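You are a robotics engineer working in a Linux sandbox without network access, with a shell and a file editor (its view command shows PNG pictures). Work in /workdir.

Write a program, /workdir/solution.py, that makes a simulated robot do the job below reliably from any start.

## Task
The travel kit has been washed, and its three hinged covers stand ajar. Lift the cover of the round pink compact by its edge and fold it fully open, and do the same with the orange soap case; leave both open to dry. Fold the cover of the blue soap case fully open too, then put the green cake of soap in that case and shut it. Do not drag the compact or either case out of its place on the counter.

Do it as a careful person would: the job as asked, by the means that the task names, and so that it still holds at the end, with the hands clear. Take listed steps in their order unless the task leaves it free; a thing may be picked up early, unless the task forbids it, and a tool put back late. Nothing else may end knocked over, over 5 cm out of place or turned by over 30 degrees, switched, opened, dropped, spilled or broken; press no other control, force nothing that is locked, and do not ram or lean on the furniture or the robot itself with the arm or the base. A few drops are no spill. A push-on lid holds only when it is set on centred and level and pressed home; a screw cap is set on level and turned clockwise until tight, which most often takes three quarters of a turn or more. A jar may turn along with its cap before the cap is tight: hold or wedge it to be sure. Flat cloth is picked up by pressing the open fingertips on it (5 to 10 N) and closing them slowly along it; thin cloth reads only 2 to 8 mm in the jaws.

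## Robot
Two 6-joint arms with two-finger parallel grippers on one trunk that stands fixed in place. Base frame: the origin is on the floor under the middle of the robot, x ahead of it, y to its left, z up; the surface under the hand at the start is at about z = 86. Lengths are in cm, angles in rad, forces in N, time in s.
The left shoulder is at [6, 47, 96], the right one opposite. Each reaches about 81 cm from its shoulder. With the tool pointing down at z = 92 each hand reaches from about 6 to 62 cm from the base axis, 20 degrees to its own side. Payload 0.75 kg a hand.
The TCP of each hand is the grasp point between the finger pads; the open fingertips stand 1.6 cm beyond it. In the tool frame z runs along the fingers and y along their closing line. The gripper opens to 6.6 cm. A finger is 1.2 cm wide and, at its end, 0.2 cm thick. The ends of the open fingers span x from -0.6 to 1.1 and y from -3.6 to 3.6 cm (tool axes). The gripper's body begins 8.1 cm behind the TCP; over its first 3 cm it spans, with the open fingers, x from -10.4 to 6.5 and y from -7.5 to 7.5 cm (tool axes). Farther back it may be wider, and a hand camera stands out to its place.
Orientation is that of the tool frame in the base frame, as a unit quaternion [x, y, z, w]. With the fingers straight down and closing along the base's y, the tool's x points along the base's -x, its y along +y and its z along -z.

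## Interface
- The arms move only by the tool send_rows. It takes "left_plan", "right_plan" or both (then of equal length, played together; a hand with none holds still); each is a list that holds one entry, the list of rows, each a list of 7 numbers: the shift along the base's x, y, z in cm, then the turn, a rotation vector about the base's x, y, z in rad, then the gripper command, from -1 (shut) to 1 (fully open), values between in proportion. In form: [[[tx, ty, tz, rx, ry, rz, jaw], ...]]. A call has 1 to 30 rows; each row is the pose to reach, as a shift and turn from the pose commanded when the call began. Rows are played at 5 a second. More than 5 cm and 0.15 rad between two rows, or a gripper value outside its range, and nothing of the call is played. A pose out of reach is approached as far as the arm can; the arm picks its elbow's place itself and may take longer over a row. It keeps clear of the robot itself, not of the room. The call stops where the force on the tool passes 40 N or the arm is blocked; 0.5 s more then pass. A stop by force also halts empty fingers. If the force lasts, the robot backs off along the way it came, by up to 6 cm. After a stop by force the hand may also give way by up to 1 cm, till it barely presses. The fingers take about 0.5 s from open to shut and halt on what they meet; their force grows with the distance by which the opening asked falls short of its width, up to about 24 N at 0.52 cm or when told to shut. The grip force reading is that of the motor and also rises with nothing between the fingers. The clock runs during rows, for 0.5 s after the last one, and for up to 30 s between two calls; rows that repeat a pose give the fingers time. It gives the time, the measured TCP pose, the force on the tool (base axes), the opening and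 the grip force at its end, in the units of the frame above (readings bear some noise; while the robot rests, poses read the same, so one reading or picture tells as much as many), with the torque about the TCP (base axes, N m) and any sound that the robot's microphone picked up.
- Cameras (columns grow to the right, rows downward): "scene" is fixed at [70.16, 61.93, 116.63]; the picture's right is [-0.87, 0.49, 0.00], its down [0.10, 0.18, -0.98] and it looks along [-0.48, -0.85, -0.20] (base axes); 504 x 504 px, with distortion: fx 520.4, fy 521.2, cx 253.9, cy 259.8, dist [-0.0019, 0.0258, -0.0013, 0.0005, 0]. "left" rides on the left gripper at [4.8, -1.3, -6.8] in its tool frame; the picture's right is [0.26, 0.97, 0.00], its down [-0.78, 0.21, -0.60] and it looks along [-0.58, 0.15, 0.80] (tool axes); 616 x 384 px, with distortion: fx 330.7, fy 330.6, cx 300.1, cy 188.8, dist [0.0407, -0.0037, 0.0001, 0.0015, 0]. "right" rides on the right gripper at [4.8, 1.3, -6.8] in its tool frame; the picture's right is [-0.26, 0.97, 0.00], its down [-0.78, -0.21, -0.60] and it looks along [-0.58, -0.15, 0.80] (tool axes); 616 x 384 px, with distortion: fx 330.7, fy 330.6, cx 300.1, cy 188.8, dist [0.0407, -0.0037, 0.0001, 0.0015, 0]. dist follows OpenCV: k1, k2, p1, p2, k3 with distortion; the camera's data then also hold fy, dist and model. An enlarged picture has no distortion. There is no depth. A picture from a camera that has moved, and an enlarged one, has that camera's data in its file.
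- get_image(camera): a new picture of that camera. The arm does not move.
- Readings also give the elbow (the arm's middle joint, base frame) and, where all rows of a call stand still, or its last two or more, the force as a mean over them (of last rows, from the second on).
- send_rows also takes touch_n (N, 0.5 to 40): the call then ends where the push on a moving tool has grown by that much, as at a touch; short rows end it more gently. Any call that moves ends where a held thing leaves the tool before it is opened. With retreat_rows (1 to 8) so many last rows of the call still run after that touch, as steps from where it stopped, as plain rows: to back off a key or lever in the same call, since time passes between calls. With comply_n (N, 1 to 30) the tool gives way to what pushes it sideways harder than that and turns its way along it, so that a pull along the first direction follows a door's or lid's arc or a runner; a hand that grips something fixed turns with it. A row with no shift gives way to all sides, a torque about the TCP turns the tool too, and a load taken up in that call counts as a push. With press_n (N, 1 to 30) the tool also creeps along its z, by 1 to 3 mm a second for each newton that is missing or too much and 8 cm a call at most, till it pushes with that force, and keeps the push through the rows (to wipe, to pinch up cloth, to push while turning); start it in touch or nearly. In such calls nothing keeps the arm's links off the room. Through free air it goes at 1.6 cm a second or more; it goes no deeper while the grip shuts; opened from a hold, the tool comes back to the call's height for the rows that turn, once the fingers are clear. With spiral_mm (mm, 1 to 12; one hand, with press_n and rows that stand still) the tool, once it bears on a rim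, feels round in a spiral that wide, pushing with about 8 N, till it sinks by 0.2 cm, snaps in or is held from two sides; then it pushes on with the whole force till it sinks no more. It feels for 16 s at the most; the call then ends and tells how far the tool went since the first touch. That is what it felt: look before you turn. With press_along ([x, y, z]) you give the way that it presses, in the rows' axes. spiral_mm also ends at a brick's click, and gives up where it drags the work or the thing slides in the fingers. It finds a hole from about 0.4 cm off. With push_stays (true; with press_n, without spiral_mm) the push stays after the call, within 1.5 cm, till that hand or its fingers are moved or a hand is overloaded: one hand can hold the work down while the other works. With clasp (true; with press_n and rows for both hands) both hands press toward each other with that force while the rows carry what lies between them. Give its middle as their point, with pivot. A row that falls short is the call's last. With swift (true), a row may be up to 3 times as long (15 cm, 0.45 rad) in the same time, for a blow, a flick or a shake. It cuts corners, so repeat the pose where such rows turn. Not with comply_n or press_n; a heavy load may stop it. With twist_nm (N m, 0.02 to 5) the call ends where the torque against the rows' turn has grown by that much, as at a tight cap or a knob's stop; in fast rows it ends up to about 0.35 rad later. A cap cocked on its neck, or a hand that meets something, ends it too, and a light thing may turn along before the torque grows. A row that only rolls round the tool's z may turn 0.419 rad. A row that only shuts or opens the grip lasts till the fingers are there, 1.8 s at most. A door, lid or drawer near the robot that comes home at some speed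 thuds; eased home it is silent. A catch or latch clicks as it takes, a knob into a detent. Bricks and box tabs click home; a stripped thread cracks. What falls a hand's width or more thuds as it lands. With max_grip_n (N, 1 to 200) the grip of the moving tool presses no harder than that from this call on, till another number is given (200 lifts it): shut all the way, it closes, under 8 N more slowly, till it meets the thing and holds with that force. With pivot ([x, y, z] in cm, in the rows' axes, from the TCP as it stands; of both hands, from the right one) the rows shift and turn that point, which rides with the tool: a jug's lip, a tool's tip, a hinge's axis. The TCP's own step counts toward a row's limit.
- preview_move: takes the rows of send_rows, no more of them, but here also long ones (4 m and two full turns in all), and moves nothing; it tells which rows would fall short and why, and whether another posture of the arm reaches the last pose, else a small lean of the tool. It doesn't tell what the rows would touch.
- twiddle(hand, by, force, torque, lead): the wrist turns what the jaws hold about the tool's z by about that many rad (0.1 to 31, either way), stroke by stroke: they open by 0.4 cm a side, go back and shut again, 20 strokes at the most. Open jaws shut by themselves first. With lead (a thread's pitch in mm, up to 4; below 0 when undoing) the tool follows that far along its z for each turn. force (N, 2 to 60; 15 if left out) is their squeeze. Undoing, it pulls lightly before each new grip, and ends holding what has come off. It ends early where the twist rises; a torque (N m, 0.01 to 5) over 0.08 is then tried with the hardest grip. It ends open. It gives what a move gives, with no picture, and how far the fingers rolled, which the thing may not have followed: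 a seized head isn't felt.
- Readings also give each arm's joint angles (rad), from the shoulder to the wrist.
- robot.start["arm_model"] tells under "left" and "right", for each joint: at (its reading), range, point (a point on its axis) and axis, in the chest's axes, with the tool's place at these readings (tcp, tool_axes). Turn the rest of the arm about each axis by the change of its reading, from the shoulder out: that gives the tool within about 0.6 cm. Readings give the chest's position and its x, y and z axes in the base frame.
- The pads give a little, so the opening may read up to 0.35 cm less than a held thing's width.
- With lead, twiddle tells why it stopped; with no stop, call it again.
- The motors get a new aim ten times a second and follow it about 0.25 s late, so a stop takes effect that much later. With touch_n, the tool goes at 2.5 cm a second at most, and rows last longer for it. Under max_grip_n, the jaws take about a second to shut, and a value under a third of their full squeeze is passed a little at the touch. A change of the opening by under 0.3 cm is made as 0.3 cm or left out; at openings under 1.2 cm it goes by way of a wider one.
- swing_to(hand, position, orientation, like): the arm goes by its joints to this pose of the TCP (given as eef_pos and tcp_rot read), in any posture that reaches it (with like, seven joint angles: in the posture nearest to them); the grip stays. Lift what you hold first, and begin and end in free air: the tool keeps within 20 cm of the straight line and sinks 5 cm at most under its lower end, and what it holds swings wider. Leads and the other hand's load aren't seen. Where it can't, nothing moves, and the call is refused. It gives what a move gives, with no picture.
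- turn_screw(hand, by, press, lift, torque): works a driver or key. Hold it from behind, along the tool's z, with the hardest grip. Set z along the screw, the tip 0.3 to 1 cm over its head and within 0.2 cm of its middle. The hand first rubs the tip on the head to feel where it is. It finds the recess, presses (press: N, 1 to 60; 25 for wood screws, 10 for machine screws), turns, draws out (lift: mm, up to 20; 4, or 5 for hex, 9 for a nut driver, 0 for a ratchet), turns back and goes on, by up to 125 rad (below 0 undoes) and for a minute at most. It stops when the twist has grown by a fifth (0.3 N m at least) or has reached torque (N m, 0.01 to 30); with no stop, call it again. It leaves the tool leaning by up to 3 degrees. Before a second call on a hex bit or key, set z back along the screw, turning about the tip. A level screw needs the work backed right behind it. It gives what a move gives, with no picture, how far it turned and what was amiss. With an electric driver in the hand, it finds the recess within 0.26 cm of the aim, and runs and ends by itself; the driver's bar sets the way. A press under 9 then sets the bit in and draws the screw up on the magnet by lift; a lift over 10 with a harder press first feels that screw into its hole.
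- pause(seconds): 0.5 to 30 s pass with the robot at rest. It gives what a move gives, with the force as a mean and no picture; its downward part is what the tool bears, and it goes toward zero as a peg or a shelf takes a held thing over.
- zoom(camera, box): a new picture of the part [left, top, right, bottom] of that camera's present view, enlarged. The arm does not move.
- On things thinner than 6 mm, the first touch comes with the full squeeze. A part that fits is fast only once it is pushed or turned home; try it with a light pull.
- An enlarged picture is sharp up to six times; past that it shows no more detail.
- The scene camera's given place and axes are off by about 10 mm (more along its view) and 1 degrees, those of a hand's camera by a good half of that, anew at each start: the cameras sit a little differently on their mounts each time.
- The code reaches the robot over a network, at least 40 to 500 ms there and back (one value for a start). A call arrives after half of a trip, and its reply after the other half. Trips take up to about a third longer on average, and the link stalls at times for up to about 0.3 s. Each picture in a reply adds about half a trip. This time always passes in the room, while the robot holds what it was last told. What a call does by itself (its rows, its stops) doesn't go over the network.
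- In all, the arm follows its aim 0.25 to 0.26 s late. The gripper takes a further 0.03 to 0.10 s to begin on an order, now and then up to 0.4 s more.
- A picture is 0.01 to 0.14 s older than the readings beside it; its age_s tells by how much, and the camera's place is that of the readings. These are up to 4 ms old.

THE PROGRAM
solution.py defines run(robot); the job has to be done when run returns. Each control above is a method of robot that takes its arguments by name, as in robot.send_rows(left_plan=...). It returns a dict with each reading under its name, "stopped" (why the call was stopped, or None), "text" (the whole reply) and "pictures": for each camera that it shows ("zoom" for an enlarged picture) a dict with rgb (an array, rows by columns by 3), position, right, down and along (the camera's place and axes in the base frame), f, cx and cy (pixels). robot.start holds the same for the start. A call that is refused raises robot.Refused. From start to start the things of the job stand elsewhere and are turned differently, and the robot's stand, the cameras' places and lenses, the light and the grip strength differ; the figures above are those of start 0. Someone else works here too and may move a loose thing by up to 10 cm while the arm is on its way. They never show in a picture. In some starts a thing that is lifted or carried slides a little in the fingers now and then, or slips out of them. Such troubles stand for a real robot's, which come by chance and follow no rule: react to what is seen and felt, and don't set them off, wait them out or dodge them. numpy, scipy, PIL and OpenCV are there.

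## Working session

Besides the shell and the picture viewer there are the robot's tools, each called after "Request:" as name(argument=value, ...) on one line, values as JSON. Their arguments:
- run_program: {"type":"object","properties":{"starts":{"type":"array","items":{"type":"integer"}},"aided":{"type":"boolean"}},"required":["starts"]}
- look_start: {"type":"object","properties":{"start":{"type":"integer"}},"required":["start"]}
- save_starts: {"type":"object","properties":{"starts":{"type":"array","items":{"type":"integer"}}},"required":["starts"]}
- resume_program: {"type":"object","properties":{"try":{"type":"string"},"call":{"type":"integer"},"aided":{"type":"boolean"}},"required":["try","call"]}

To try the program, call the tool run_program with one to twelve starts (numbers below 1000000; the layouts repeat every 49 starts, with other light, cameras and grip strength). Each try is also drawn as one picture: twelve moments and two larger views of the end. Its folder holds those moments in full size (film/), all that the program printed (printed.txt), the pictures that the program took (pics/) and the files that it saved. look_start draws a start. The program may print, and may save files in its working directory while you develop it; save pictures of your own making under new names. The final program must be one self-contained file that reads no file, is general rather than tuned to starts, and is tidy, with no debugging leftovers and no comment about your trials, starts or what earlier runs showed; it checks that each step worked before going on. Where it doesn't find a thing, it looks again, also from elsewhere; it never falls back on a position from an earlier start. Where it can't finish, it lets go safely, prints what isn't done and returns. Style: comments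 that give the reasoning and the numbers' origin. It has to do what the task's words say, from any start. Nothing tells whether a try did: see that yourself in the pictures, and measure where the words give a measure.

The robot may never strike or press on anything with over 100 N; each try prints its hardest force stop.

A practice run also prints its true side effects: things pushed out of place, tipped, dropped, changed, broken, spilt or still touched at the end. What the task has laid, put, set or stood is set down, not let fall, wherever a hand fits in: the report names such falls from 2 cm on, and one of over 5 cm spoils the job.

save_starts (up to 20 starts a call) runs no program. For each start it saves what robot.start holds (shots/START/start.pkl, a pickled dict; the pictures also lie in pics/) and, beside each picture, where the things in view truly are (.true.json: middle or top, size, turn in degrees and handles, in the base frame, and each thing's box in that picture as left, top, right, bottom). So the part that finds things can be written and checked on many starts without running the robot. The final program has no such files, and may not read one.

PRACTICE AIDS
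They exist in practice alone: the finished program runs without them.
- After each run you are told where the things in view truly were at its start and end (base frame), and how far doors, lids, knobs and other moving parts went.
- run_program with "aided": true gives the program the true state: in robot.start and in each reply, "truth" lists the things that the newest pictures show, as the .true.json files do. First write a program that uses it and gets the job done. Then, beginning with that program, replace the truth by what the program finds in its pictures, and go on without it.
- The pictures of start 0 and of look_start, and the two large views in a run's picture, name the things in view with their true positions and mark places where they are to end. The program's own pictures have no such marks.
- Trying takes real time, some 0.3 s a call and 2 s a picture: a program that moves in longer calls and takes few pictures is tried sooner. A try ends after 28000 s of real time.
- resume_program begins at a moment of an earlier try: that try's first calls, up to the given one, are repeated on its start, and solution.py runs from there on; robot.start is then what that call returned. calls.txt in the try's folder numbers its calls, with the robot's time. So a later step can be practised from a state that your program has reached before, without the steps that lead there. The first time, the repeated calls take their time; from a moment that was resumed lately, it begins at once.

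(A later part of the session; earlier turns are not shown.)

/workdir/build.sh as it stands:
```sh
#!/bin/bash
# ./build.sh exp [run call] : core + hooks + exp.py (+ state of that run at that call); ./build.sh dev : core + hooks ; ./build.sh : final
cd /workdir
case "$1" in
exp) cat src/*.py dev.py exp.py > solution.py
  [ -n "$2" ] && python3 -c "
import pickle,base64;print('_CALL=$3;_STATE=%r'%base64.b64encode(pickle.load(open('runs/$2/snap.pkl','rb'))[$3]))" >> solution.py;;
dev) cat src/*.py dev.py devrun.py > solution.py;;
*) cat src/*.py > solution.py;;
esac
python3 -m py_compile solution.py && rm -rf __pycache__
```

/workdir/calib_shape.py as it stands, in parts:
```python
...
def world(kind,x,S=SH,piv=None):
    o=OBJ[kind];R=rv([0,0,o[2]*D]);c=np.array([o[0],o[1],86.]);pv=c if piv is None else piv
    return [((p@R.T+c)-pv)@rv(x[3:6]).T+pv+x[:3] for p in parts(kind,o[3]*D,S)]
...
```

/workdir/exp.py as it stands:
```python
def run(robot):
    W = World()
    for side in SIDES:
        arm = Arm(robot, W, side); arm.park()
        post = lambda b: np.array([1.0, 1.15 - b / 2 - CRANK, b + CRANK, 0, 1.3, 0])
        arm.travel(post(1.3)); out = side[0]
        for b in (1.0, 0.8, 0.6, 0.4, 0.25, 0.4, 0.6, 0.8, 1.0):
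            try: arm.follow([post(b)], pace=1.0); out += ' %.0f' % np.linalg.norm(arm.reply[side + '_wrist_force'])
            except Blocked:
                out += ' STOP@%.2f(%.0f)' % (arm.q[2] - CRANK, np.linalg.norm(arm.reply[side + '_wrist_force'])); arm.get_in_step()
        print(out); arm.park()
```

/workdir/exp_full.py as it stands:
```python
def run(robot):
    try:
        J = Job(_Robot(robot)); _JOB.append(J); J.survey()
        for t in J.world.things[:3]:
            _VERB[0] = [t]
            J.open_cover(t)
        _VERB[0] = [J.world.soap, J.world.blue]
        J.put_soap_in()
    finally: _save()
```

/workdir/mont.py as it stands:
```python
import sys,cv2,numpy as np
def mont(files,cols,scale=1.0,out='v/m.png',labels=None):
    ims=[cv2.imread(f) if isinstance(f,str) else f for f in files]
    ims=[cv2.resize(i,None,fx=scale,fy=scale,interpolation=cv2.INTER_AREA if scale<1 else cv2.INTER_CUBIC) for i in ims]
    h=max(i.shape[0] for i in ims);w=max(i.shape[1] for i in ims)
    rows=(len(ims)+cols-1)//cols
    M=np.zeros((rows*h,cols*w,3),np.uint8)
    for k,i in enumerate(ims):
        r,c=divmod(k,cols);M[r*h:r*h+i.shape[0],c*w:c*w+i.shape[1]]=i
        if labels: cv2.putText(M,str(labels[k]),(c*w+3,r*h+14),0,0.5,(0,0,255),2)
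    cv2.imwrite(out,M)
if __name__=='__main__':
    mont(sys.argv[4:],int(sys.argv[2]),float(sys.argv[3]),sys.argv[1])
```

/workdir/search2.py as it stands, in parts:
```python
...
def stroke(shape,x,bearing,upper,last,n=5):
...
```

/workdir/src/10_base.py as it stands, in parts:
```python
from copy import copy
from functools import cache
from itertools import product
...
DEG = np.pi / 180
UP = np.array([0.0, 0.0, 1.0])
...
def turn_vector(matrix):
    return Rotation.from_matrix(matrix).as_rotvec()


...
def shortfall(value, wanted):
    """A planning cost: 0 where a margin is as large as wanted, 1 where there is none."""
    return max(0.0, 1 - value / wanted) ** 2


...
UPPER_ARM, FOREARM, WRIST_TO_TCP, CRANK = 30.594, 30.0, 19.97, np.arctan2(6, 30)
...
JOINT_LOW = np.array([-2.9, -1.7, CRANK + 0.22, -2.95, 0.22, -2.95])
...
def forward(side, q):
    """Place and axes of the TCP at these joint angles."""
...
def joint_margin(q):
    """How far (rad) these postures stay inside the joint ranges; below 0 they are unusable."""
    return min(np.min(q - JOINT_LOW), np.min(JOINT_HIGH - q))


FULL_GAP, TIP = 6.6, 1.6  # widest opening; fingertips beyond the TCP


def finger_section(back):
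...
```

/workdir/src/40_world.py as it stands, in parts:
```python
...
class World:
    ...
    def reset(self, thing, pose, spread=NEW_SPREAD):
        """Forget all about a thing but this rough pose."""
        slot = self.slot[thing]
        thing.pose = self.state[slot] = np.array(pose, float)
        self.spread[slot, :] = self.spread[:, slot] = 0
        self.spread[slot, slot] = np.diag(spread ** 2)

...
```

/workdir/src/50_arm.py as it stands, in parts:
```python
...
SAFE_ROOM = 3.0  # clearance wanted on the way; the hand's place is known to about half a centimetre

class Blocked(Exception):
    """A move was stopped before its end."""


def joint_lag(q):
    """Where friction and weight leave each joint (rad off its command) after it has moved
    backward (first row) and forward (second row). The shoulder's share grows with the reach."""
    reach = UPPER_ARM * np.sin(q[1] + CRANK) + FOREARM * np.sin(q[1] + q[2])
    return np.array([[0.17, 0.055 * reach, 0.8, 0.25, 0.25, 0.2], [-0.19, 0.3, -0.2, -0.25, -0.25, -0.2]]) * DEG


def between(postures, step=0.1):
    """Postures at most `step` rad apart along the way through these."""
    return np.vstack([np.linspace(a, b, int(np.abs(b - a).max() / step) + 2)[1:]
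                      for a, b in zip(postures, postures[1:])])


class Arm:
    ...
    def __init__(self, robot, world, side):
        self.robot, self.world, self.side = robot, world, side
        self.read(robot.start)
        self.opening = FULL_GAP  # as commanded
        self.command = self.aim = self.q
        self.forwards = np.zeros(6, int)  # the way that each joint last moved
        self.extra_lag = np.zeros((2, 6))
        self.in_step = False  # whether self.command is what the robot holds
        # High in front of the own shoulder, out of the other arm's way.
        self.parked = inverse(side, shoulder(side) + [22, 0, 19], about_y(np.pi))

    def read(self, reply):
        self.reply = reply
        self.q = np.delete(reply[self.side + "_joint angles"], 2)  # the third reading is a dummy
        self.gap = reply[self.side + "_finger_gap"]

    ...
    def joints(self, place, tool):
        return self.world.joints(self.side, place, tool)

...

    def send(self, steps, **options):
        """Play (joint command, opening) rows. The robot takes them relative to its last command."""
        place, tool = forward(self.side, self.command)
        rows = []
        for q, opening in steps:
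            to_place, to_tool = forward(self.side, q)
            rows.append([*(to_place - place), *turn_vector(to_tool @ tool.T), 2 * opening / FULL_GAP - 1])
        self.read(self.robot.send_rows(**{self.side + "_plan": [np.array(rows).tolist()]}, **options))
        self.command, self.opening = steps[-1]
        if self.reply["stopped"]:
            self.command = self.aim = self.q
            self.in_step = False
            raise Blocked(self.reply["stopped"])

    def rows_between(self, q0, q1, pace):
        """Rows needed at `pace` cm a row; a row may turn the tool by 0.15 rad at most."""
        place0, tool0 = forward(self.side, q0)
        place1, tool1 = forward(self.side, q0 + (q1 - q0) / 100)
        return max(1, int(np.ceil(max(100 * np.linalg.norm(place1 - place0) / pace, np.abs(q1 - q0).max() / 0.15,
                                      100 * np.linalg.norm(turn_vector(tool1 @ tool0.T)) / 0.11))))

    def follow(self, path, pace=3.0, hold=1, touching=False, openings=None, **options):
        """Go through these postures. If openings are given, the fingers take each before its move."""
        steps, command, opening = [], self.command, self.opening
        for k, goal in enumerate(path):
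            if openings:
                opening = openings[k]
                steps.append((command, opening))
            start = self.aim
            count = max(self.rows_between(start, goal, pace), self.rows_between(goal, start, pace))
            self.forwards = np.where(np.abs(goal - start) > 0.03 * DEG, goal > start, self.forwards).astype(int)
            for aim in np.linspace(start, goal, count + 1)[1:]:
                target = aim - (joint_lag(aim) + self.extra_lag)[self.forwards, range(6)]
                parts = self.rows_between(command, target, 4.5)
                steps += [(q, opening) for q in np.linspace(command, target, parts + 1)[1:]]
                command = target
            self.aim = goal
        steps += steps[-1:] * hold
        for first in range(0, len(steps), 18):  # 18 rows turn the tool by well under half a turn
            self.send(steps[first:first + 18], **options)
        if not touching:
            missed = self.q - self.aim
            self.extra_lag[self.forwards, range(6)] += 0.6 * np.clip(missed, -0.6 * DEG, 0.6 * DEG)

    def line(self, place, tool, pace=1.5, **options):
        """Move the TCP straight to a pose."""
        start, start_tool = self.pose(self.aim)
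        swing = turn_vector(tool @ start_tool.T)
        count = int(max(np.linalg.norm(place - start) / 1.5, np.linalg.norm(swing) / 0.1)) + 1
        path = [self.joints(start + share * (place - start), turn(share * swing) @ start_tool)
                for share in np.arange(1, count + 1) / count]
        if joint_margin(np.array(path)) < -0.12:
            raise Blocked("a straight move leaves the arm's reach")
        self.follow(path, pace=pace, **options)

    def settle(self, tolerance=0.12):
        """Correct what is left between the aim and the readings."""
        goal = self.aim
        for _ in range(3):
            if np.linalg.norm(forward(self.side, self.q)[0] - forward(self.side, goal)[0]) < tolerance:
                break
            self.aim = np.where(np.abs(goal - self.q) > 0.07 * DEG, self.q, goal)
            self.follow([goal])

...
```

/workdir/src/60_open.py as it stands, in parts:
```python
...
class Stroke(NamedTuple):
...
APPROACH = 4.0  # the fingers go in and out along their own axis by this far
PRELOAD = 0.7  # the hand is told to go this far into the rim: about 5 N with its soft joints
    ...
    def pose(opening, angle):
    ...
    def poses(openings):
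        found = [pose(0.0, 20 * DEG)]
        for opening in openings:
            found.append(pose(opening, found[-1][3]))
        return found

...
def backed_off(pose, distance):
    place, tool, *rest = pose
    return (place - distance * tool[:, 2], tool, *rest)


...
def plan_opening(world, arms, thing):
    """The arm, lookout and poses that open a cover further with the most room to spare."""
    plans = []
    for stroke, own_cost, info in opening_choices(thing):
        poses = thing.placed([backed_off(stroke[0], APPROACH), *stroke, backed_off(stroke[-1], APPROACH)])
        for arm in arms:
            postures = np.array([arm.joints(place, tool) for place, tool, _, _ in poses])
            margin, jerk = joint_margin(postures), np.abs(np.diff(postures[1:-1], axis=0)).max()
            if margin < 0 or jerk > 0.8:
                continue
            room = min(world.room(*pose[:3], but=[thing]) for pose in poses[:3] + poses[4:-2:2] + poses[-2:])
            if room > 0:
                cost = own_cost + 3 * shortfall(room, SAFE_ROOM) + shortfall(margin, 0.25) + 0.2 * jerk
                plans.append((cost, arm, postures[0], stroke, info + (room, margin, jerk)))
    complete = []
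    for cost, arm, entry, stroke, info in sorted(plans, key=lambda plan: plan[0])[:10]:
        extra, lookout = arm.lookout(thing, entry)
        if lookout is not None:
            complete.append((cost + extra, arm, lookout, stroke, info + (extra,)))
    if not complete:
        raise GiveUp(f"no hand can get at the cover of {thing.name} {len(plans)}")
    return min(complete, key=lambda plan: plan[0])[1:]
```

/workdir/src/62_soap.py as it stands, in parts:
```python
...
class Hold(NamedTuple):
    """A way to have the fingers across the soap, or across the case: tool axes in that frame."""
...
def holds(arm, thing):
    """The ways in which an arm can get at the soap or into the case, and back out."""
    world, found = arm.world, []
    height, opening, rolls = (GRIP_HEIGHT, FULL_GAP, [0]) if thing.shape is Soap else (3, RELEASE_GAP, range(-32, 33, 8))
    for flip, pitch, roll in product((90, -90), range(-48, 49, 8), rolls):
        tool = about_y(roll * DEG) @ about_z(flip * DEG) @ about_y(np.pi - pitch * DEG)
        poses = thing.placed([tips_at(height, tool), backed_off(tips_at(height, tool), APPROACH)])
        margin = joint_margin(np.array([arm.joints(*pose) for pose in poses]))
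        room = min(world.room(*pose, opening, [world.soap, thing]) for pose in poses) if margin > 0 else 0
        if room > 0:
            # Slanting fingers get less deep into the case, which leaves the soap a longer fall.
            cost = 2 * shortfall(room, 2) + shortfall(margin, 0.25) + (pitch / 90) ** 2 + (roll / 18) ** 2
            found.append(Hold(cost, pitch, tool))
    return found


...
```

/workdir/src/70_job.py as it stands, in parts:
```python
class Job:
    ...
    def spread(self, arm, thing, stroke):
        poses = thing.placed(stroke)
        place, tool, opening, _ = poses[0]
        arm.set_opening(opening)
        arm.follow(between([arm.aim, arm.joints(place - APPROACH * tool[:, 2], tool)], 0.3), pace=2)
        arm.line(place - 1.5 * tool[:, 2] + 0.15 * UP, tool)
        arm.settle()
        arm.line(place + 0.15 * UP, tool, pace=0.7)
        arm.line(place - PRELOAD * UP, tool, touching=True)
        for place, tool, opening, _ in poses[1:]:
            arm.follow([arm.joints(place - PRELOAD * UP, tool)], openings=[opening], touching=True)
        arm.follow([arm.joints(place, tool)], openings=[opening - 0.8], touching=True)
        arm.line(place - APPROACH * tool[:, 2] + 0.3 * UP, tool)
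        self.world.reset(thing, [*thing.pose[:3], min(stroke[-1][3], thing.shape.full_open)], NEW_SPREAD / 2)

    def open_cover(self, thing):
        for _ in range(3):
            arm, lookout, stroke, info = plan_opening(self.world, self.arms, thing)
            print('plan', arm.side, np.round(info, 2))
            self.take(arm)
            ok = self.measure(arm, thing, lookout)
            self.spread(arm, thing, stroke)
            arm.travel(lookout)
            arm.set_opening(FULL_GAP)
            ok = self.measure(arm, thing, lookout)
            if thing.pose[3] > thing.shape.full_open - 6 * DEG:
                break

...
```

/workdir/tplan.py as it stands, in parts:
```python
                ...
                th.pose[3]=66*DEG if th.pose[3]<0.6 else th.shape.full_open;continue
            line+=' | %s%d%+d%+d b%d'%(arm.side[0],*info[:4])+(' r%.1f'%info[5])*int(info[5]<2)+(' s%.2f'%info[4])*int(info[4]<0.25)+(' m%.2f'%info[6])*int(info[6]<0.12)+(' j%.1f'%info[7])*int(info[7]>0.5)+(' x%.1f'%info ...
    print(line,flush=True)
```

```bash
cd /workdir; python3 - <<'E'
s=open('src/10_base.py').read()
s=s.replace("from copy import copy\n","import re\nfrom copy import copy\n")
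s=s.replace('''

FULL_GAP, TIP =''','''

def posture_cost(q):
    """The planning cost of these postures. A nearly stretched arm reads its joints' friction as
    30 to 40 N, which can set off the force stop, so a bend of about 1 rad is wanted."""
    margin = joint_margin(q)
    return shortfall(margin, 0.25) + 2 * shortfall(np.min(q[..., 2]) - JOINT_LOW[2], 0.75) if margin > 0 else np.inf


FULL_GAP, TIP =''')
open('src/10_base.py','w').write(s)

s=open('src/50_arm.py').read()
old=s[s.index("def joint_lag"):s.index("def between")]
new='''def joint_lag(q):
    """Where friction and weight leave each joint (rad off its command) after it has moved
    backward (first row) and forward (second row). Fitted to readings; it grows with the lever (cm)."""
    forearm = FOREARM * np.sin(q[1] + q[2])
    hand = forward("right", np.r_[0, q[1:]])[1][0, 2]
    reach, lever = UPPER_ARM * np.sin(q[1] + CRANK) + forearm + 4 * hand, forearm + 6 * hand
    return np.array([[0.15, 0.056 * reach, 0.03 * lever - 0.1, 0.1, 0.11 + 0.29 * hand, 0.1],
                     [-0.2, 0.008 * reach, 0.012 * lever - 0.48, -0.1, -0.14, -0.2]]) * DEG


'''
s=s.replace(old,new)
old=s[s.index("    def send(self"):s.index("    def rows_between")]
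new='''    def send(self, steps, **options):
        """Play (joint command, opening) steps. The robot takes rows relative to its last command."""
        for _ in range(40):
            commands = [self.command] + [q for q, _ in steps]
            steps = [(q, opening) for last, (goal, opening) in zip(commands, steps)
                     for q in np.linspace(last, goal, self.rows_between(last, goal, 4.5) + 1)[1:]]
            place, tool = forward(self.side, self.command)
            rows = []
            for q, opening in steps[:18]:  # 18 rows turn the tool by well under half a turn
                to_place, to_tool = forward(self.side, q)
                rows.append([*(to_place - place), *turn_vector(to_tool @ tool.T), 2 * opening / FULL_GAP - 1])
            self.read(self.robot.send_rows(**{self.side + "_plan": [np.array(rows).tolist()]}, **options))
            stop = self.reply["stopped"]
            row = re.search(r"row (\\d+).*passed its limit", stop or "")
            if not stop:
                (self.command, self.opening), steps = steps[len(rows) - 1], steps[len(rows):]
            elif row and self.q[2] < STRETCHED and np.linalg.norm(self.pose()[0] - self.pose(steps[int(row[1]) - 1][0])[0]) < 9:
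                # Only friction: the robot now holds the measured pose, and the move goes on from there.
                self.command, steps = self.q, steps[int(row[1]) - 1:]
            else:
                break
            if not steps:
                return
        self.command = self.aim = self.q
        self.in_step = False
        raise Blocked(stop)

'''
s=s.replace(old,new)
old=s[s.index("        steps, command, opening = [], self.command"):s.index("    def line(self")]
new='''        steps, opening = [(self.command, self.opening)], self.opening
        for k, goal in enumerate(path):
            if openings:
                opening = openings[k]
                steps.append((steps[-1][0], opening))
            count = max(self.rows_between(self.aim, goal, pace), self.rows_between(goal, self.aim, pace))
            self.forwards = np.where(np.abs(goal - self.aim) > 0.03 * DEG, goal > self.aim, self.forwards).astype(int)
            steps += [(aim - (joint_lag(aim) + self.extra_lag)[self.forwards, range(6)], opening)
                      for aim in np.linspace(self.aim, goal, count + 1)[1:]]
            self.aim = goal
        self.send(steps[1:] + steps[-1:] * hold, **options)
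        if not touching:  # each move ends about 1 mm off by chance, so the lag is learnt slowly
            self.extra_lag[self.forwards, range(6)] += 0.15 * np.clip(self.q - self.aim, -0.4 * DEG, 0.4 * DEG)

'''
s=s.replace(old,new)
s=s.replace("def settle(self, tolerance=0.12):","def settle(self, tolerance=0.25):")
s=s.replace("""        for _ in range(3):
            if np.linalg.norm(forward""","""        for _ in range(2):
            if np.linalg.norm(forward""")
s=s.replace("""            self.aim = np.where(np.abs(goal - self.q) > 0.07 * DEG, self.q, goal)
""","""            self.aim = self.q
""")
s=s.replace('''

class Blocked''','''STRETCHED = CRANK + 0.9  # an elbow angle under which friction alone can read as 40 N


class Blocked''',1)
open('src/50_arm.py','w').write(s)

s=open('src/60_open.py').read()
old=s[s.index("            margin, jerk = joint_margin"):s.index("    complete = []")]
new='''            jerk = np.abs(np.diff(postures[1:-1], axis=0)).max()
            cost = own_cost + posture_cost(postures) + 0.2 * jerk
            if cost < np.inf and jerk < 0.8:
                room = min(world.room(*pose[:3], but=[thing]) for pose in poses[:3] + poses[4:-2:2] + poses[-2:])
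                if room > 0:
                    plans.append((cost + 3 * shortfall(room, SAFE_ROOM), arm, postures[0], stroke, info + (room, postures[:, 2].min() - CRANK, jerk)))
'''
s=s.replace(old,new)
s=s.replace("*stroke, backed_off(stroke[-1], APPROACH)])","*stroke, backed_off((*stroke[-1][:2], 0, 0), APPROACH)])")
open('src/60_open.py','w').write(s)

s=open('src/62_soap.py').read()
s=s.replace("""        margin = joint_margin(np.array([arm.joints(*pose) for pose in poses]))
        room = min(world.room(*pose, opening, [world.soap, thing]) for pose in poses) if margin > 0 else 0""","""        cost = posture_cost(np.array([arm.joints(*pose) for pose in poses]))
        room = min(world.room(*pose, opening, [world.soap, thing]) for pose in poses) if cost < np.inf else 0""")
s=s.replace("""            cost = 2 * shortfall(room, 2) + shortfall(margin, 0.25) + (pitch / 90) ** 2 + (roll / 18) ** 2
            found.append(Hold(cost, pitch, tool))""","""            found.append(Hold(cost + 2 * shortfall(room, 2) + (pitch / 90) ** 2 + (roll / 18) ** 2, pitch, tool))""")
open('src/62_soap.py','w').write(s)

s=open('src/70_job.py').read()
old=s[s.index("        for place, tool, opening, _ in poses[1:]:"):s.index("        self.world.reset(thing, [*thing.pose[:3], min(")]
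new='''        for place, tool, opening, _ in poses[1:]:
            arm.follow([arm.joints(place - PRELOAD * UP, tool)], openings=[opening], touching=True)
            if arm.gap < opening - 0.25:  # the cover is at its stop, or a finger has caught
                break
        arm.follow([arm.joints(place, tool)], openings=[0], touching=True)
        arm.line(place - APPROACH * tool[:, 2], tool)
'''
s=s.replace(old,new)
open('src/70_job.py','w').write(s)
s=open('tplan.py').read()
s=s.replace("(' m%.2f'%info[6])*int(info[6]<0.12)","(' e%.2f'%info[6])*int(info[6]<0.7)")
open('tplan.py','w').write(s)
E
cp exp_full.py exp.py; ./build.sh exp; (python3 tplan.py $(seq 0 24) > v/a.txt &  python3 tplan.py $(seq 25 48) > v/b.txt; wait); cat v/a.txt v/b.txt
```

```text
 0 | r0-1-1 b50 | l0+1+1 b0 | l3-1+1 b6 | r0+1-1 b6 | r4+1+1 b49
 1 | r0-1-1 b56 | l0-1+1 b6 | l3-1+1 b6 | l1-1+1 b42 | r5-1-1 b75
 2 | r0-1-1 b56 | l0-1+1 b6 | l3-1+1 b6 | l1-1-1 b49 | l5-1-1 b47
 3 | r0-1-1 b56 | l0+1+1 b0 | l3-1+1 b6 | r1+1+1 b35 e0.54 | r6+1+1 b61
 4 | r0-1-1 b50 | l0+1+1 b6 | l3-1+1 b6 | r0+1+1 b12 | r3+1+1 b0
 5 | r0-1-1 b56 | l0+1+1 b0 | l3-1+1 b6 | l0+1+1 b0 | l3+1+1 b6
 6 | p FAIL at 50 t 7 | l0-1+1 b6 | l3-1+1 b6 | r1-1-1 b28 | r4-1-1 b35 e0.61
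 7 | r0-1-1 b56 | l0-1+1 b6 | l3-1+1 b6 | r0+1+1 b12 | l4+1+1 b56
 8 | r0-1-1 b56 | l0+1+1 b0 | l3-1+1 b6 | r1+1+1 b49 | r4+1+1 b56 e0.47
 9 | r0+1-1 b38 s0.23 | l0+1-1 b12 | l3+1+1 b6 | l1-1+1 b42 | r5-1-1 b33
10 | r0-1-1 b56 | l0+1+1 b0 | l3+1+1 b0 | r0-1-1 b12 | r5-1-1 b26 r1.2
11 | r0-1-1 b50 | l0+1+1 b0 | l3+1+1 b6 | r1-1+1 b70 r1.9 | r5-1-1 b26
12 | r0-1-1 b56 | l0-1+1 b6 | l3-1+1 b6 | r0-1-1 b12 | l4+1+1 b56
13 | r0-1-1 b56 | l0+1+1 b0 | l3-1+1 b6 | l1-1+1 b42 | r5-1-1 b61
14 | r0-1-1 b50 | l0+1-1 b12 | l3+1+1 b6 | l1-1-1 b63 | l5-1-1 b61
15 | r0-1-1 b56 | l0-1+1 b6 | l3-1+1 b6 | l1-1-1 b63 | l5-1-1 b61
16 | r0-1-1 b50 | l0+1+1 b0 | l3+1+1 b0 | r1-1-1 b56 | r5-1-1 b33
17 | r0-1-1 b56 | l0-1+1 b6 | l3-1+1 b6 | r2+1+1 b80 r1.0 | r5+1+1 b82
18 | r0-1-1 b50 e0.69 | l0-1+1 b6 | l3-1+1 b6 | l1-1-1 b35 | l4-1-1 b56
19 | r0-1-1 b56 | l0+1+1 b0 | l3-1+1 b6 | r0-1-1 b18 s0.25 | l4+1-1 b35
20 | r0-1-1 b56 | l0-1+1 b6 | l3-1+1 b6 | l1-1-1 b56 r0.1 e0.67 | l5-1-1 b47 e0.44
21 | r0-1-1 b56 | l0+1+1 b0 | l3-1+1 b6 | l1-1+1 b42 | l4-1-1 b21 e0.39
22 | r0-1-1 b56 | l0-1+1 b6 | l3-1+1 b6 | l2-1-1 b90 r1.0 | l6-1-1 b96
23 | r0-1-1 b56 | l0+1+1 b0 | l3-1+1 b6 | r0+1-1 b6 | r3-1-1 b6
24 | r0-1-1 b56 | l0+1+1 b0 | l3-1+1 b6 | l1+1-1 b42 | l5-1-1 b26
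25 | r0-1-1 b56 | l0+1+1 b0 | l3-1+1 b6 | l1-1-1 b35 | l4-1-1 b56
26 | r0-1-1 b56 | l0-1+1 b6 | l3-1+1 b6 | l1-1-1 b21 r2.0 s0.20 | l4-1-1 b42 e0.61
27 | r0-1-1 b56 | l0-1+1 b6 | l3-1+1 b6 | r0-1+1 b12 | l4+1+1 b28
28 | r0-1-1 b56 | l0-1+1 b6 | l3-1+1 b6 | l2-1-1 b85 r1.3 e0.59 | r5+1-1 b96 r0.4 e0.39
29 | r0-1-1 b56 | l0+1+1 b0 | l3-1+1 b6 | r0+1-1 b0 | r4+1+1 b28 r0.7 e0.32
30 | r0-1-1 b50 | l1+1-1 b28 | l4+1+1 b28 | l1+1-1 b49 | r5-1-1 b82
31 | r0-1-1 b56 | l0-1+1 b6 | l3-1+1 b6 | l1+1+1 b42 | l4+1+1 b56
32 | r0-1-1 b56 | l0-1+1 b6 | l3-1+1 b6 | l2-1+1 b75 r0.8 | l6-1-1 b26 r1.9
33 | r0-1-1 b56 | l0+1+1 b0 | l3-1+1 b6 | r1+1+1 b63 r0.0 e0.48 | r6+1+1 b47 r0.2 e0.52
34 | l0+1+1 b62 | l0-1+1 b6 | l3-1+1 b6 | l1+1+1 b63 | l5+1+1 b61
35 | r0-1-1 b50 | l1+1-1 b35 | l4+1+1 b28 | l1+1-1 b42 | l4+1+1 b56
36 | r0-1-1 b50 | l0+1+1 b0 | l3-1+1 b6 | r2-1-1 b85 r1.1 | r5-1-1 b75
37 | r0-1-1 b50 | l0+1-1 b12 | l3+1+1 b6 | r1+1-1 b35 | r4+1+1 b35
38 | r0-1-1 b56 | l0+1+1 b0 | l3-1+1 b6 | r2+1+1 b90 r0.1 j0.6 | r6+1+1 b40 r1.7
39 | r0-1-1 b50 | l0+1+1 b0 | l3-1+1 b6 | l2-1-1 b75 r1.7 | l5-1-1 b68
40 | r0-1-1 b56 | l0-1+1 b6 | l3-1+1 b6 | r2+1+1 b75 r0.9 j0.8 | r6+1-1 b68
41 | r0-1-1 b56 | l0+1+1 b0 | l3-1+1 b6 | r0+1+1 b6 e0.65 | r4+1+1 b21
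42 | r0-1-1 b56 | l0+1+1 b0 | l3-1+1 b6 | l0-1-1 b12 e0.63 | l4-1-1 b28 r0.6 e0.45
43 | r0-1-1 b56 | l0-1+1 b6 | l3-1+1 b6 | r2+1+1 b85 r0.1 e0.56 | l6-1-1 b117 r1.9 e0.66
44 | r0-1-1 b50 | l0+1+1 b0 | l3+1+1 b0 | l1+1-1 b42 | l4+1+1 b28
45 | r0-1-1 b56 | l0+1+1 b0 | l3-1+1 b6 | r0+1-1 b0 | r4-1+1 b21 r1.5 e0.67
46 | r0-1-1 b56 | l0-1+1 b6 | l3-1+1 b6 | l1+1+1 b63 | l6+1+1 b40
47 | r0-1-1 b56 | l0-1+1 b6 | l3-1+1 b6 | l0+1-1 b6 r1.6 e0.50 | l6-1-1 b54 r0.5
48 | r0-1-1 b56 | l0-1+1 b6 | l3-1+1 b6 | b FAIL at 30 e 0 | r6+1+1 b117 r0.4 e0.47 j0.7
```

Request:
run_program(starts=[0], aided=true)

```text
start 0: the program ran to its end; ended at 327 s after 177 calls; force stops 1, the hardest at 40 N; side effects: none; picture: runs/015_start0/film.png
truly, at the start (base frame, cm): compact lid middle [47.8, -25.0, 90.0], turned to 50.0 degrees (shut 0.0, open 125.0); soap case lid middle [57.1, -5.5, 91.5], turned to 29.8 degrees (shut 0.0, open 130.0); soap case lid middle [37.0, 8.0, 91.5], turned to 29.8 degrees (shut 0.0, open 130.0); cake of soap middle [37.7, -12.3, 87.3], turned 107.0 degrees; soap case middle [56.8, -6.1, 87.6], turned -30.0 degrees; soap case middle [36.3, 8.0, 87.6], turned -90.0 degrees; powder compact middle [46.3, -25.0, 86.5], turned -90.0 degrees; press stud middle [56.6, 16.5, 86.7], turned -96.0 degrees; press stud middle [56.5, 19.2, 86.7], turned -100.0 degrees; press stud middle [56.8, 21.8, 86.7], turned -88.0 degrees; press stud middle [59.1, 16.6, 86.7], turned -91.0 degrees; stud tray middle [58.9, 18.0, 86.7], turned -90.0 degrees; press stud middle [59.1, 19.4, 86.7], turned -100.0 degrees; press stud middle [59.2, 21.9, 86.7], turned -99.0 degrees; tailor chalk middle [54.9, 30.9, 86.3], turned 20.0 degrees; measuring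 jug middle [56.2, -50.0, 93.2], turned -60.0 degrees
truly, at the end (base frame, cm): compact lid middle [53.4, -23.5, 89.8], turned to 124.9 degrees (shut 0.0, open 125.0); soap case lid middle [59.8, -0.2, 91.7], turned to 126.8 degrees (shut 0.0, open 130.0); soap case lid middle [42.3, 7.9, 91.6], turned to 129.8 degrees (shut 0.0, open 130.0); cake of soap middle [56.8, -5.2, 87.7], turned -29.0 degrees; soap case middle [57.0, -5.4, 87.6], turned -28.0 degrees; soap case middle [36.3, 7.8, 87.6], turned -90.0 degrees; press stud middle [56.6, 16.5, 86.7], turned -96.0 degrees; press stud middle [59.1, 16.6, 86.7], turned -91.0 degrees; press stud middle [56.5, 19.2, 86.7], turned -100.0 degrees; stud tray middle [58.9, 18.0, 86.7], turned -90.0 degrees; powder compact middle [47.7, -24.4, 86.5], turned -81.0 degrees; press stud middle [59.1, 19.4, 86.7], turned -100.0 degrees; press stud middle [56.8, 21.8, 86.7], turned -88.0 degrees; press stud middle [59.2, 21.9, 86.7], turned -99.0 degrees; press lever middle [72.7, 9.0, 114.3], turned to -0.0 degrees (shut 0.0, open 38.0); press ram middle [80.4, 9.0, 101.1], slid to 0.0 (shut 0.0, open 3.8)
truly, parts that move: compact lid turns from 0 (shut) to 125 (open) degrees: 50 at the start, 49.9 to 125 on the way, 124.9 at the end; soap case lid turns from 0 (shut) to 130 (open) degrees: 29.8 at the start, 29.8 to 61.7 on the way, 61.6 at the end; soap case lid turns from 0 (shut) to 130 (open) degrees: 29.8 at the start, 29.8 to 29.8 on the way, 29.8 at the end; platform top drawer slides from 0 (shut) to 346 (open) mm: 0 at the start, 0 to 0 on the way, 0 at the end; platform third drawer slides from 0 (shut) to 346 (open) mm: 0 at the start, 0 to 0 on the way, 0 at the end; soap case lid turns from 0 (shut)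 to 130 (open) degrees: 29.8 at the start, 29.8 to 29.8 on the way, 29.8 at the end; soap case lid turns from 0 (shut) to 130 (open) degrees: 38 at the start, 38 to 129.8 on the way, 129.8 at the end; soap case lid turns from 0 (shut) to 130 (open) degrees: 47.9 at the start, 47.9 to 47.9 on the way, 47.9 at the end
6 -31.15 129.9 ] chg [-0.04  0.25  0.04] true [56.8, -5.9, 87.6, -30.0, 0, 130.0]
#151 e[-1 -1 -3] gap 6.6/6.6 F[-3  2  4] g0 37.7 -12.3 87.3 107 0 0 | 56.8 -5.9 87.6 -30 0 130 |
 #152 view 16 soap q 0.85 seen 1.00 est [ 37.81 -12.87 107.29   0.  ] chg [ 0.14 -0.08 -0.01] true [37.7, -12.3, 87.3, 107.0, 0, 0]
#153 e[ 0 -2  0] gap 6.6/6.6 F[-14 -10   0] g0 37.7 -12.3 87.3 107 0 0 | 56.8 -5.9 87.6 -30 0 130 |
#154 e[ 1 -1  1] gap 6.6/6.6 F[4 2 7] g0 37.7 -12.3 87.3 107 0 0 | 56.8 -5.9 87.6 -30 0 130 |
#155 e[0 0 1] gap 6.6/6.6 F[3 0 6] g0 37.7 -12.3 87.3 107 0 0 | 56.8 -5.9 87.6 -30 0 130 |
gap 5.08
in hand q 0.63 seen 0.57 [-0.09 -0.06  0.04] [-0.43 -4.4   4.61]
#158 e[-1 -1 -3] gap 5.1/0.0 F[  0   0 -10] g15 37.5 -12.4 91.1 107 0 0 | 56.8 -5.9 87.6 -30 0 130 |
#160 e[-3  1 -4] gap 5.1/0.0 F[-23 -28  -6] g14 56.8 -5.4 91.6 -31 16 0 | 56.8 -5.9 87.6 -30 0 130 |
#161 e[-2  1 -3] gap 5.1/0.0 F[-25 -27  -6] g14 56.9 -5.4 91.7 -31 16 0 | 56.8 -5.9 87.6 -30 0 130 |
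#162 e[0 2 6] gap 5.1/0.0 F[-5 -6 -7] g14 57.1 -5.4 92.5 -31 17 0 | 56.8 -5.9 87.6 -30 0 130 |
in hand q 0.51 seen 0.59 [-0.29 -0.    0.33] [ 0.47 -5.44 -1.02]
  #164 STOP stopped in row 4 (right hand): the force on the tool passed its limit at 40 N (the readings are from after the stop); the commanded pose is now the measured one
#165 e[ 1  6 18] gap 5.1/0.0 F[21 24  0] g14 56.9 -4.8 92.4 -30 18 0 | 56.8 -5.9 87.6 -30 0 130 |
#166 e[0 5 7] gap 5.1/0.0 F[10 13  4] g14 56.8 -5 91.3 -31 18 0 | 56.8 -5.9 87.6 -30 0 130 |
#167 e[0 2 3] gap 5.1/0.0 F[ 9 10  2] g14 56.8 -5.2 90.9 -31 17 0 | 56.8 -5.9 87.6 -30 0 130 |
#168 e[1 2 7] gap 5.1/0.0 F[ 9 10  4] g14 56.9 -5.2 90.3 -31 17 0 | 56.8 -5.9 87.6 -30 0 130 |
#169 e[1 2 5] gap 5.6/5.5 F[10 13  4] g0 56.8 -5.2 87.7 -29 0 0 | 57 -5.4 87.6 -28 0 126.8 |
#170 e[1 2 5] gap 5.3/5.2 F[-3 -2  0] g0 56.8 -5.2 87.7 -29 0 0 | 57 -5.4 87.6 -28 0 126.8 |
#171 e[ 2  1 21] gap 5.3/5.2 F[ -2  -2 -10] g0 56.8 -5.2 87.7 -29 0 0 | 57 -5.4 87.6 -28 0 126.8 |
#172 e[ 1  1 18] gap 5.3/5.2 F[25 28  2] g0 56.8 -5.2 87.7 -29 0 0 | 57 -5.4 87.6 -28 0 126.8 |
#174 e[-1  1 14] gap 6.6/6.6 F[-3 -6 -8] g0 56.8 -5.2 87.7 -29 0 0 | 57 -5.4 87.6 -28 0 126.8 |
 #175 view 19 blue case q 0.72 seen 0.75 est [ 57.13  -6.3  -30.21 129.09] chg [ 0.16  0.44 -0.03] true [57.0, -5.4, 87.6, -28.0, 0, 126.8]
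#176 e[-1  1 15] gap 6.6/6.6 F[-4 -8 -9] g0 56.8 -5.2 87.7 -29 0 0 | 57 -5.4 87.6 -28 0 126.8 |
 #177 view 20 soap LOST est [ 57.    -6.54 -31.03   0.  ] chg  true [56.8, -5.2, 87.7, -29.0, 0, 0]
```

```bash
cd /workdir
cut -c1-130 runs/015_start0/printed.txt | awk '/^plan|view/ || NR%2==0 || (NR>18 && NR<30)' | head -95
```

```text
plan right [ 0.   -1.   -1.   50.    0.29  2.95  1.62  0.23  0.02]
#19 e[-1  1  0] gap 6.6/6.6 F[20  4  4] g0 46.3 -25 86.5 -90 0 50 |
 #20 view 6 pink compact q 0.82 seen 1.00 est [ 46.39 -25.55 270.29  49.3 ] chg [ 0.03  0.35 -0.15] true [46.3, -25.0, 86.5, -90.0
#22 e[0 2 1] gap 0.0/0.0 F[16  3 -2] g16 46.3 -25 86.5 -90 0 50 |
#24 e[0 0 0] gap 0.0/0.0 F[ 1 -2  8] g16 46.3 -25 86.5 -90 0 50 |
#26 e[2 2 9] gap 1.3/1.3 F[12  1  5] g0 46.3 -24.7 86.5 -85 0 57.2 |
#28 e[2 2 9] gap 2.0/2.0 F[11  2  4] g0 46.2 -24.7 86.5 -86 0 57.2 |
#30 e[3 2 9] gap 2.7/2.8 F[-17  -2  10] g0 46.3 -24.7 86.5 -87 0 64.7 |
#32 e[2 1 9] gap 3.5/3.5 F[-15  -1   9] g0 46.3 -24.7 86.5 -87 0 74.9 |
#34 e[ 2  0 10] gap 4.2/4.3 F[-17  -4  11] g0 46.2 -24.8 86.5 -86 0 88 |
#36 e[1 2 9] gap 5.0/5.0 F[-18  -3  10] g0 46.2 -24.7 86.5 -87 0 105.3 |
#37 e[1 2 9] gap 5.4/5.4 F[-17  -1  10] g0 46.3 -24.6 86.5 -87 0 117.2 |
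#38 e[ 1  2 10] gap 5.7/5.8 F[-18  -2  10] g0 46.3 -24.6 86.5 -87 1 125 |
#39 e[ 2  2 12] gap 6.0/6.2 F[-19  -2  12] g0 46.7 -24.5 86.9 -88 7 125 |
#40 e[ 1 -1  1] gap 0.0/0.0 F[ 6  2 -8] g19 47.7 -24.4 86.5 -81 0 124.9 |
#41 e[ 0 -1 -2] gap 0.0/0.0 F[  1   1 -10] g19 47.7 -24.4 86.5 -81 0 124.9 |
#42 e[ 0 -1  0] gap 0.0/0.0 F[ 6  1 -5] g19 47.7 -24.4 86.5 -81 0 124.9 |
#44 e[0 0 3] gap 6.6/6.6 F[10  1 -2] g0 47.7 -24.4 86.5 -81 0 124.9 |
 #45 view 7 pink compact q 0.79 seen 1.00 est [ 47.51 -25.02 277.65 124.98] chg [1.46 0.58 0.01] true [47.7, -24.4, 86.5, -81.0, 0
plan left [0.   1.   1.   0.   0.3  3.12 1.56 0.07 0.02]
#47 e[-1  1 -1] gap 6.6/6.6 F[12  1  9] g0 36.3 8 87.6 -90 0 29.8 |
#49 e[-3  2 -2] gap 6.6/6.6 F[ 1 -3  5] g0 36.3 8 87.6 -90 0 29.8 |
 #50 view 8 orange case q 0.74 seen 1.00 est [ 36.5    7.45 -90.73  29.1 ] chg [ 0.55  0.33 -0.23] true [36.3, 8.0, 87.6, -90.0, 0
#53 e[-1  0  0] gap 0.0/0.0 F[-5 11  2] g19 36.3 8 87.6 -90 0 29.8 |
#55 e[ 1 -2  6] gap 0.0/0.0 F[-2 -3 11] g19 36.4 8 87.6 -90 0 29.8 |
#57 e[ 0 -2  6] gap 1.6/1.7 F[ 0  2 -5] g0 36.3 7.9 87.6 -90 0 38.2 |
#59 e[ 0 -2  6] gap 2.5/2.5 F[ 0 -4 -2] g0 36.3 7.9 87.6 -90 0 45 |
#61 e[ 1 -2  7] gap 3.2/3.3 F[ 0  0 -4] g0 36.3 7.9 87.6 -90 0 51.8 |
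#63 e[ 0 -2  6] gap 4.1/4.1 F[-1  1 -2] g0 36.2 7.9 87.6 -90 0 59 |
#65 e[ 0 -1  0] gap 0.0/0.0 F[ 0  0 -9] g19 36.2 7.9 87.6 -90 0 62.5 |
#67 e[-1  0  1] gap 0.0/0.0 F[  5 -13  -3] g19 36.2 7.9 87.6 -90 0 62.5 |
 #70 view 9 orange case q 0.86 seen 0.95 est [ 36.38   7.33 -90.65  63.28] chg [-0.12 -0.14  0.  ] true [36.2, 7.9, 87.6, -90.0, 0
plan left [ 3.   -1.    1.    6.    0.78  3.6   1.25  0.1   0.02]
#71 e[-1  0  0] gap 6.6/6.6 F[-4 12 -1] g0 36.2 7.9 87.6 -90 0 62.5 |
 #72 view 10 orange case q 0.83 seen 0.99 est [ 36.41   7.33 -90.57  63.43] chg [0.04 0.04 0.04] true [36.2, 7.9, 87.6, -90.0, 0, 
#74 e[-1  0  0] gap 2.0/2.0 F[-5 13  0] g0 36.2 7.9 87.6 -90 0 62.5 |
#76 e[-1  0 -1] gap 2.0/2.0 F[-4 10  1] g0 36.2 7.9 87.6 -90 0 62.5 |
#78 e[ 1 -2  6] gap 1.9/2.0 F[ 1 -9 13] g0 36.2 7.9 87.6 -90 0 62.5 |
#80 e[ 1 -1  6] gap 2.7/2.8 F[-2  4 -5] g0 36 7.9 87.6 -90 0 62.8 |
#82 e[ 0 -1  6] gap 3.5/3.5 F[-2  0 -5] g0 36 7.9 87.6 -90 0 71.3 |
#84 e[ 0 -1  7] gap 4.3/4.3 F[-3  4 -5] g0 36.1 7.9 87.6 -90 0 88.2 |
#86 e[ 1 -2  6] gap 5.0/5.0 F[-6  8  7] g0 36.1 7.8 87.6 -90 0 108.9 |
#88 e[ 2 -2  7] gap 5.7/5.8 F[-8 13  5] g0 36.1 7.9 87.6 -90 1 130 |
#90 e[1 0 0] gap 0.0/0.0 F[ 0  0 -8] g18 36.3 7.8 87.6 -90 0 129.8 |
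#92 e[ 0 -1  0] gap 0.0/0.0 F[  4 -14  -2] g19 36.3 7.8 87.6 -90 0 129.8 |
 #95 view 11 orange case q 0.86 seen 0.91 est [ 36.54   7.3  -90.42 129.81] chg [ 0.15 -0.03 -0.  ] true [36.3, 7.8, 87.6, -90.0, 
plan right [ 0.    1.   -1.    6.    0.41  2.62  1.17  0.21  0.02]
#97 e[ 0 -2  1] gap 6.6/6.6 F[ 3 -1 -6] g0 56.8 -6.1 87.6 -30 0 29.8 |
 #100 view 12 blue case q 0.84 seen 1.00 est [ 56.91  -6.98 -30.71  30.45] chg [ 0.19 -0.2  -0.02] true [56.8, -6.1, 87.6, -30.0, 
#103 e[ 1 -1  1] gap 0.0/0.0 F[-15 -10   2] g18 56.8 -6.1 87.6 -30 0 29.8 |
#105 e[3 1 7] gap 0.0/0.0 F[ 4 -1  9] g19 56.9 -6 87.6 -30 0 29.8 |
#107 e[1 2 9] gap 1.7/1.7 F[-6 -3 -3] g0 56.7 -6.1 87.6 -30 0 38.7 |
#109 e[2 3 8] gap 2.4/2.5 F[-17  -9   5] g0 56.8 -5.9 87.6 -30 0 43.2 |
#111 e[0 2 7] gap 3.2/3.3 F[-15  -9   4] g0 56.8 -5.9 87.7 -30 2 50.8 |
#113 e[0 2 7] gap 4.0/4.0 F[-16 -10   5] g0 56.8 -6 87.7 -30 2 57.2 |
#115 e[-2  0  2] gap 0.0/0.0 F[ 3  2 -8] g19 56.8 -6 87.6 -30 0 61.7 |
#117 e[ 0  2 -1] gap 0.0/0.0 F[19  9 -3] g19 56.8 -6 87.6 -30 0 61.7 |
 #120 view 13 blue case q 0.86 seen 0.96 est [ 56.95  -6.96 -31.41  62.17] chg [0.05 0.03 0.02] true [56.8, -6.0, 87.6, -30.0, 0, 
plan right [ 4.    1.    1.   49.    0.67  3.13  0.81  0.09  0.02]
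#123 e[-1 -2 -3] gap 6.6/6.6 F[-2 -4  4] g0 56.8 -6 87.6 -30 0 61.7 |
 #124 view 14 blue case q 0.69 seen 0.93 est [ 57.02  -6.77 -31.23  62.1 ] chg [0.01 0.5  0.18] true [56.8, -6.0, 87.6, -30.0, 0, 
#126 e[ 0 -2 -1] gap 1.4/1.3 F[-14 -13   2] g0 56.8 -6 87.6 -30 0 61.7 |
#128 e[-1  1 -1] gap 1.4/1.3 F[-15 -14   3] g0 56.8 -6 87.6 -30 0 61.7 |
#130 e[1 1 5] gap 1.6/1.7 F[-12 -15   4] g0 56.7 -6 87.6 -30 0 61.6 |
#132 e[0 0 4] gap 2.4/2.4 F[-14 -15   5] g0 56.7 -6.1 87.6 -30 0 64.6 |
#134 e[0 0 3] gap 3.0/3.1 F[-10 -14   4] g0 56.6 -6.2 87.7 -30 1 71 |
#136 e[1 0 4] gap 3.9/3.8 F[-14 -17   4] g0 56.6 -6.3 87.6 -30 0 82.6 |
#138 e[-1  0  2] gap 4.5/4.5 F[-14 -17   4] g0 56.5 -6.3 87.6 -30 0 106.5 |
#140 e[0 1 4] gap 5.3/5.3 F[-16 -19   2] g0 56.5 -6.3 87.6 -31 1 130 |
#142 e[1 1 9] gap 5.9/6.0 F[-18 -20   4] g0 56.8 -5.8 87.8 -30 3 130 |
#144 e[ 0  0 -1] gap 0.0/0.0 F[18 21 -2] g19 56.8 -5.9 87.6 -30 0 130 |
#147 e[ 0  1 -2] gap 6.6/6.6 F[11 16 -5] g0 56.8 -5.9 87.6 -30 0 130 |
 #148 view 15 blue case q 0.70 seen 0.86 est [ 56.99  -6.56 -31.15 129.9 ] chg [-0.04  0.25  0.04] true [56.8, -5.9, 87.6, -30.0, 
#151 e[-1 -1 -3] gap 6.6/6.6 F[-3  2  4] g0 37.7 -12.3 87.3 107 0 0 | 56.8 -5.9 87.6 -30 0 130 |
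 #152 view 16 soap q 0.85 seen 1.00 est [ 37.81 -12.87 107.29   0.  ] chg [ 0.14 -0.08 -0.01] true [37.7, -12.3, 87.3, 107.0, 0, 0
#153 e[ 0 -2  0] gap 6.6/6.6 F[-14 -10   0] g0 37.7 -12.3 87.3 107 0 0 | 56.8 -5.9 87.6 -30 0 130 |
#155 e[0 0 1] gap 6.6/6.6 F[3 0 6] g0 37.7 -12.3 87.3 107 0 0 | 56.8 -5.9 87.6 -30 0 130 |
in hand q 0.63 seen 0.57 [-0.09 -0.06  0.04] [-0.43 -4.4   4.61]
#160 e[-3  1 -4] gap 5.1/0.0 F[-23 -28  -6] g14 56.8 -5.4 91.6 -31 16 0 | 56.8 -5.9 87.6 -30 0 130 |
#162 e[0 2 6] gap 5.1/0.0 F[-5 -6 -7] g14 57.1 -5.4 92.5 -31 17 0 | 56.8 -5.9 87.6 -30 0 130 |
  #164 STOP stopped in row 4 (right hand): the force on the tool passed its limit at 40 N (the readings are from after the stop); 
#166 e[0 5 7] gap 5.1/0.0 F[10 13  4] g14 56.8 -5 91.3 -31 18 0 | 56.8 -5.9 87.6 -30 0 130 |
#168 e[1 2 7] gap 5.1/0.0 F[ 9 10  4] g14 56.9 -5.2 90.3 -31 17 0 | 56.8 -5.9 87.6 -30 0 130 |
#170 e[1 2 5] gap 5.3/5.2 F[-3 -2  0] g0 56.8 -5.2 87.7 -29 0 0 | 57 -5.4 87.6 -28 0 126.8 |
#172 e[ 1  1 18] gap 5.3/5.2 F[25 28  2] g0 56.8 -5.2 87.7 -29 0 0 | 57 -5.4 87.6 -28 0 126.8 |
 #175 view 19 blue case q 0.72 seen 0.75 est [ 57.13  -6.3  -30.21 129.09] chg [ 0.16  0.44 -0.03] true [57.0, -5.4, 87.6, -28.0, 
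 #177 view 20 soap LOST est [ 57.    -6.54 -31.03   0.  ] chg  true [56.8, -5.2, 87.7, -29.0, 0, 0]
```

```bash
cd /workdir; ls runs/015_start0/*.jpg | tail -6; python3 mont.py v/m.png 2 1 runs/015_start0/ov17_hand.jpg runs/015_start0/ov18_hand.jpg runs/015_start0/ov19_blue.jpg runs/015_start0/ov20_soap.jpg; python3 - <<'E'
import pickle,numpy as np
np.set_printoptions(precision=2,suppress=True,linewidth=200)
LOG,V=pickle.load(open('runs/015_start0/log.pkl','rb'))
for n,side,aim,cmd,q,fw,touch,ex in LOG:
    if 158<=n<=176: print(n,'fw',fw[1:3],'q-cmd',np.degrees(q-cmd),'q',q[1:3])
E
```

```text
runs/015_start0/ov15_blue.jpg
runs/015_start0/ov16_soap.jpg
runs/015_start0/ov17_hand.jpg
runs/015_start0/ov18_hand.jpg
runs/015_start0/ov19_blue.jpg
runs/015_start0/ov20_soap.jpg
158 fw [0 0] q-cmd [-0.37  2.79  0.63 -0.2   0.14 -0.23] q [0.31 1.7 ]
160 fw [1 0] q-cmd [-0.21  0.05  2.17  0.28 -1.    0.14] q [0.89 0.7 ]
161 fw [1 0] q-cmd [0.27 0.79 0.51 0.32 0.14 0.09] q [0.9  0.67]
162 fw [0 1] q-cmd [ 0.28  3.71 -1.74  0.24  1.29 -0.12] q [0.9  0.65]
165 fw [0 1] q-cmd [ 0.04  3.16 -2.63  0.22  1.15 -0.57] q [0.89 0.69]
166 fw [1 1] q-cmd [ 0.54  0.15 -0.68 -0.17  0.    0.23] q [0.89 0.72]
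167 fw [1 1] q-cmd [ 0.24  0.1  -0.22  0.05 -0.64  0.09] q [0.89 0.73]
168 fw [1 1] q-cmd [ 0.24 -0.15 -0.42  0.15 -0.1  -0.24] q [0.89 0.75]
169 fw [1 1] q-cmd [ 0.18 -0.21 -0.15  0.16 -0.56 -0.26] q [0.89 0.76]
170 fw [1 1] q-cmd [ 0.18 -0.21 -0.03  0.16 -0.56  0.02] q [0.89 0.76]
171 fw [0 0] q-cmd [ 0.08  1.66  0.65 -0.08 -0.7   0.18] q [0.86 0.72]
172 fw [0 1] q-cmd [-0.27  1.75 -0.41 -0.02 -0.81 -0.15] q [0.78 0.78]
174 fw [0 1] q-cmd [ 0.    2.32 -1.11 -0.33  0.18 -0.22] q [0.75 0.78]
176 fw [0 1] q-cmd [ 0.04  2.26 -1.29 -0.39  0.24 -0.24] q [0.75 0.78]
```

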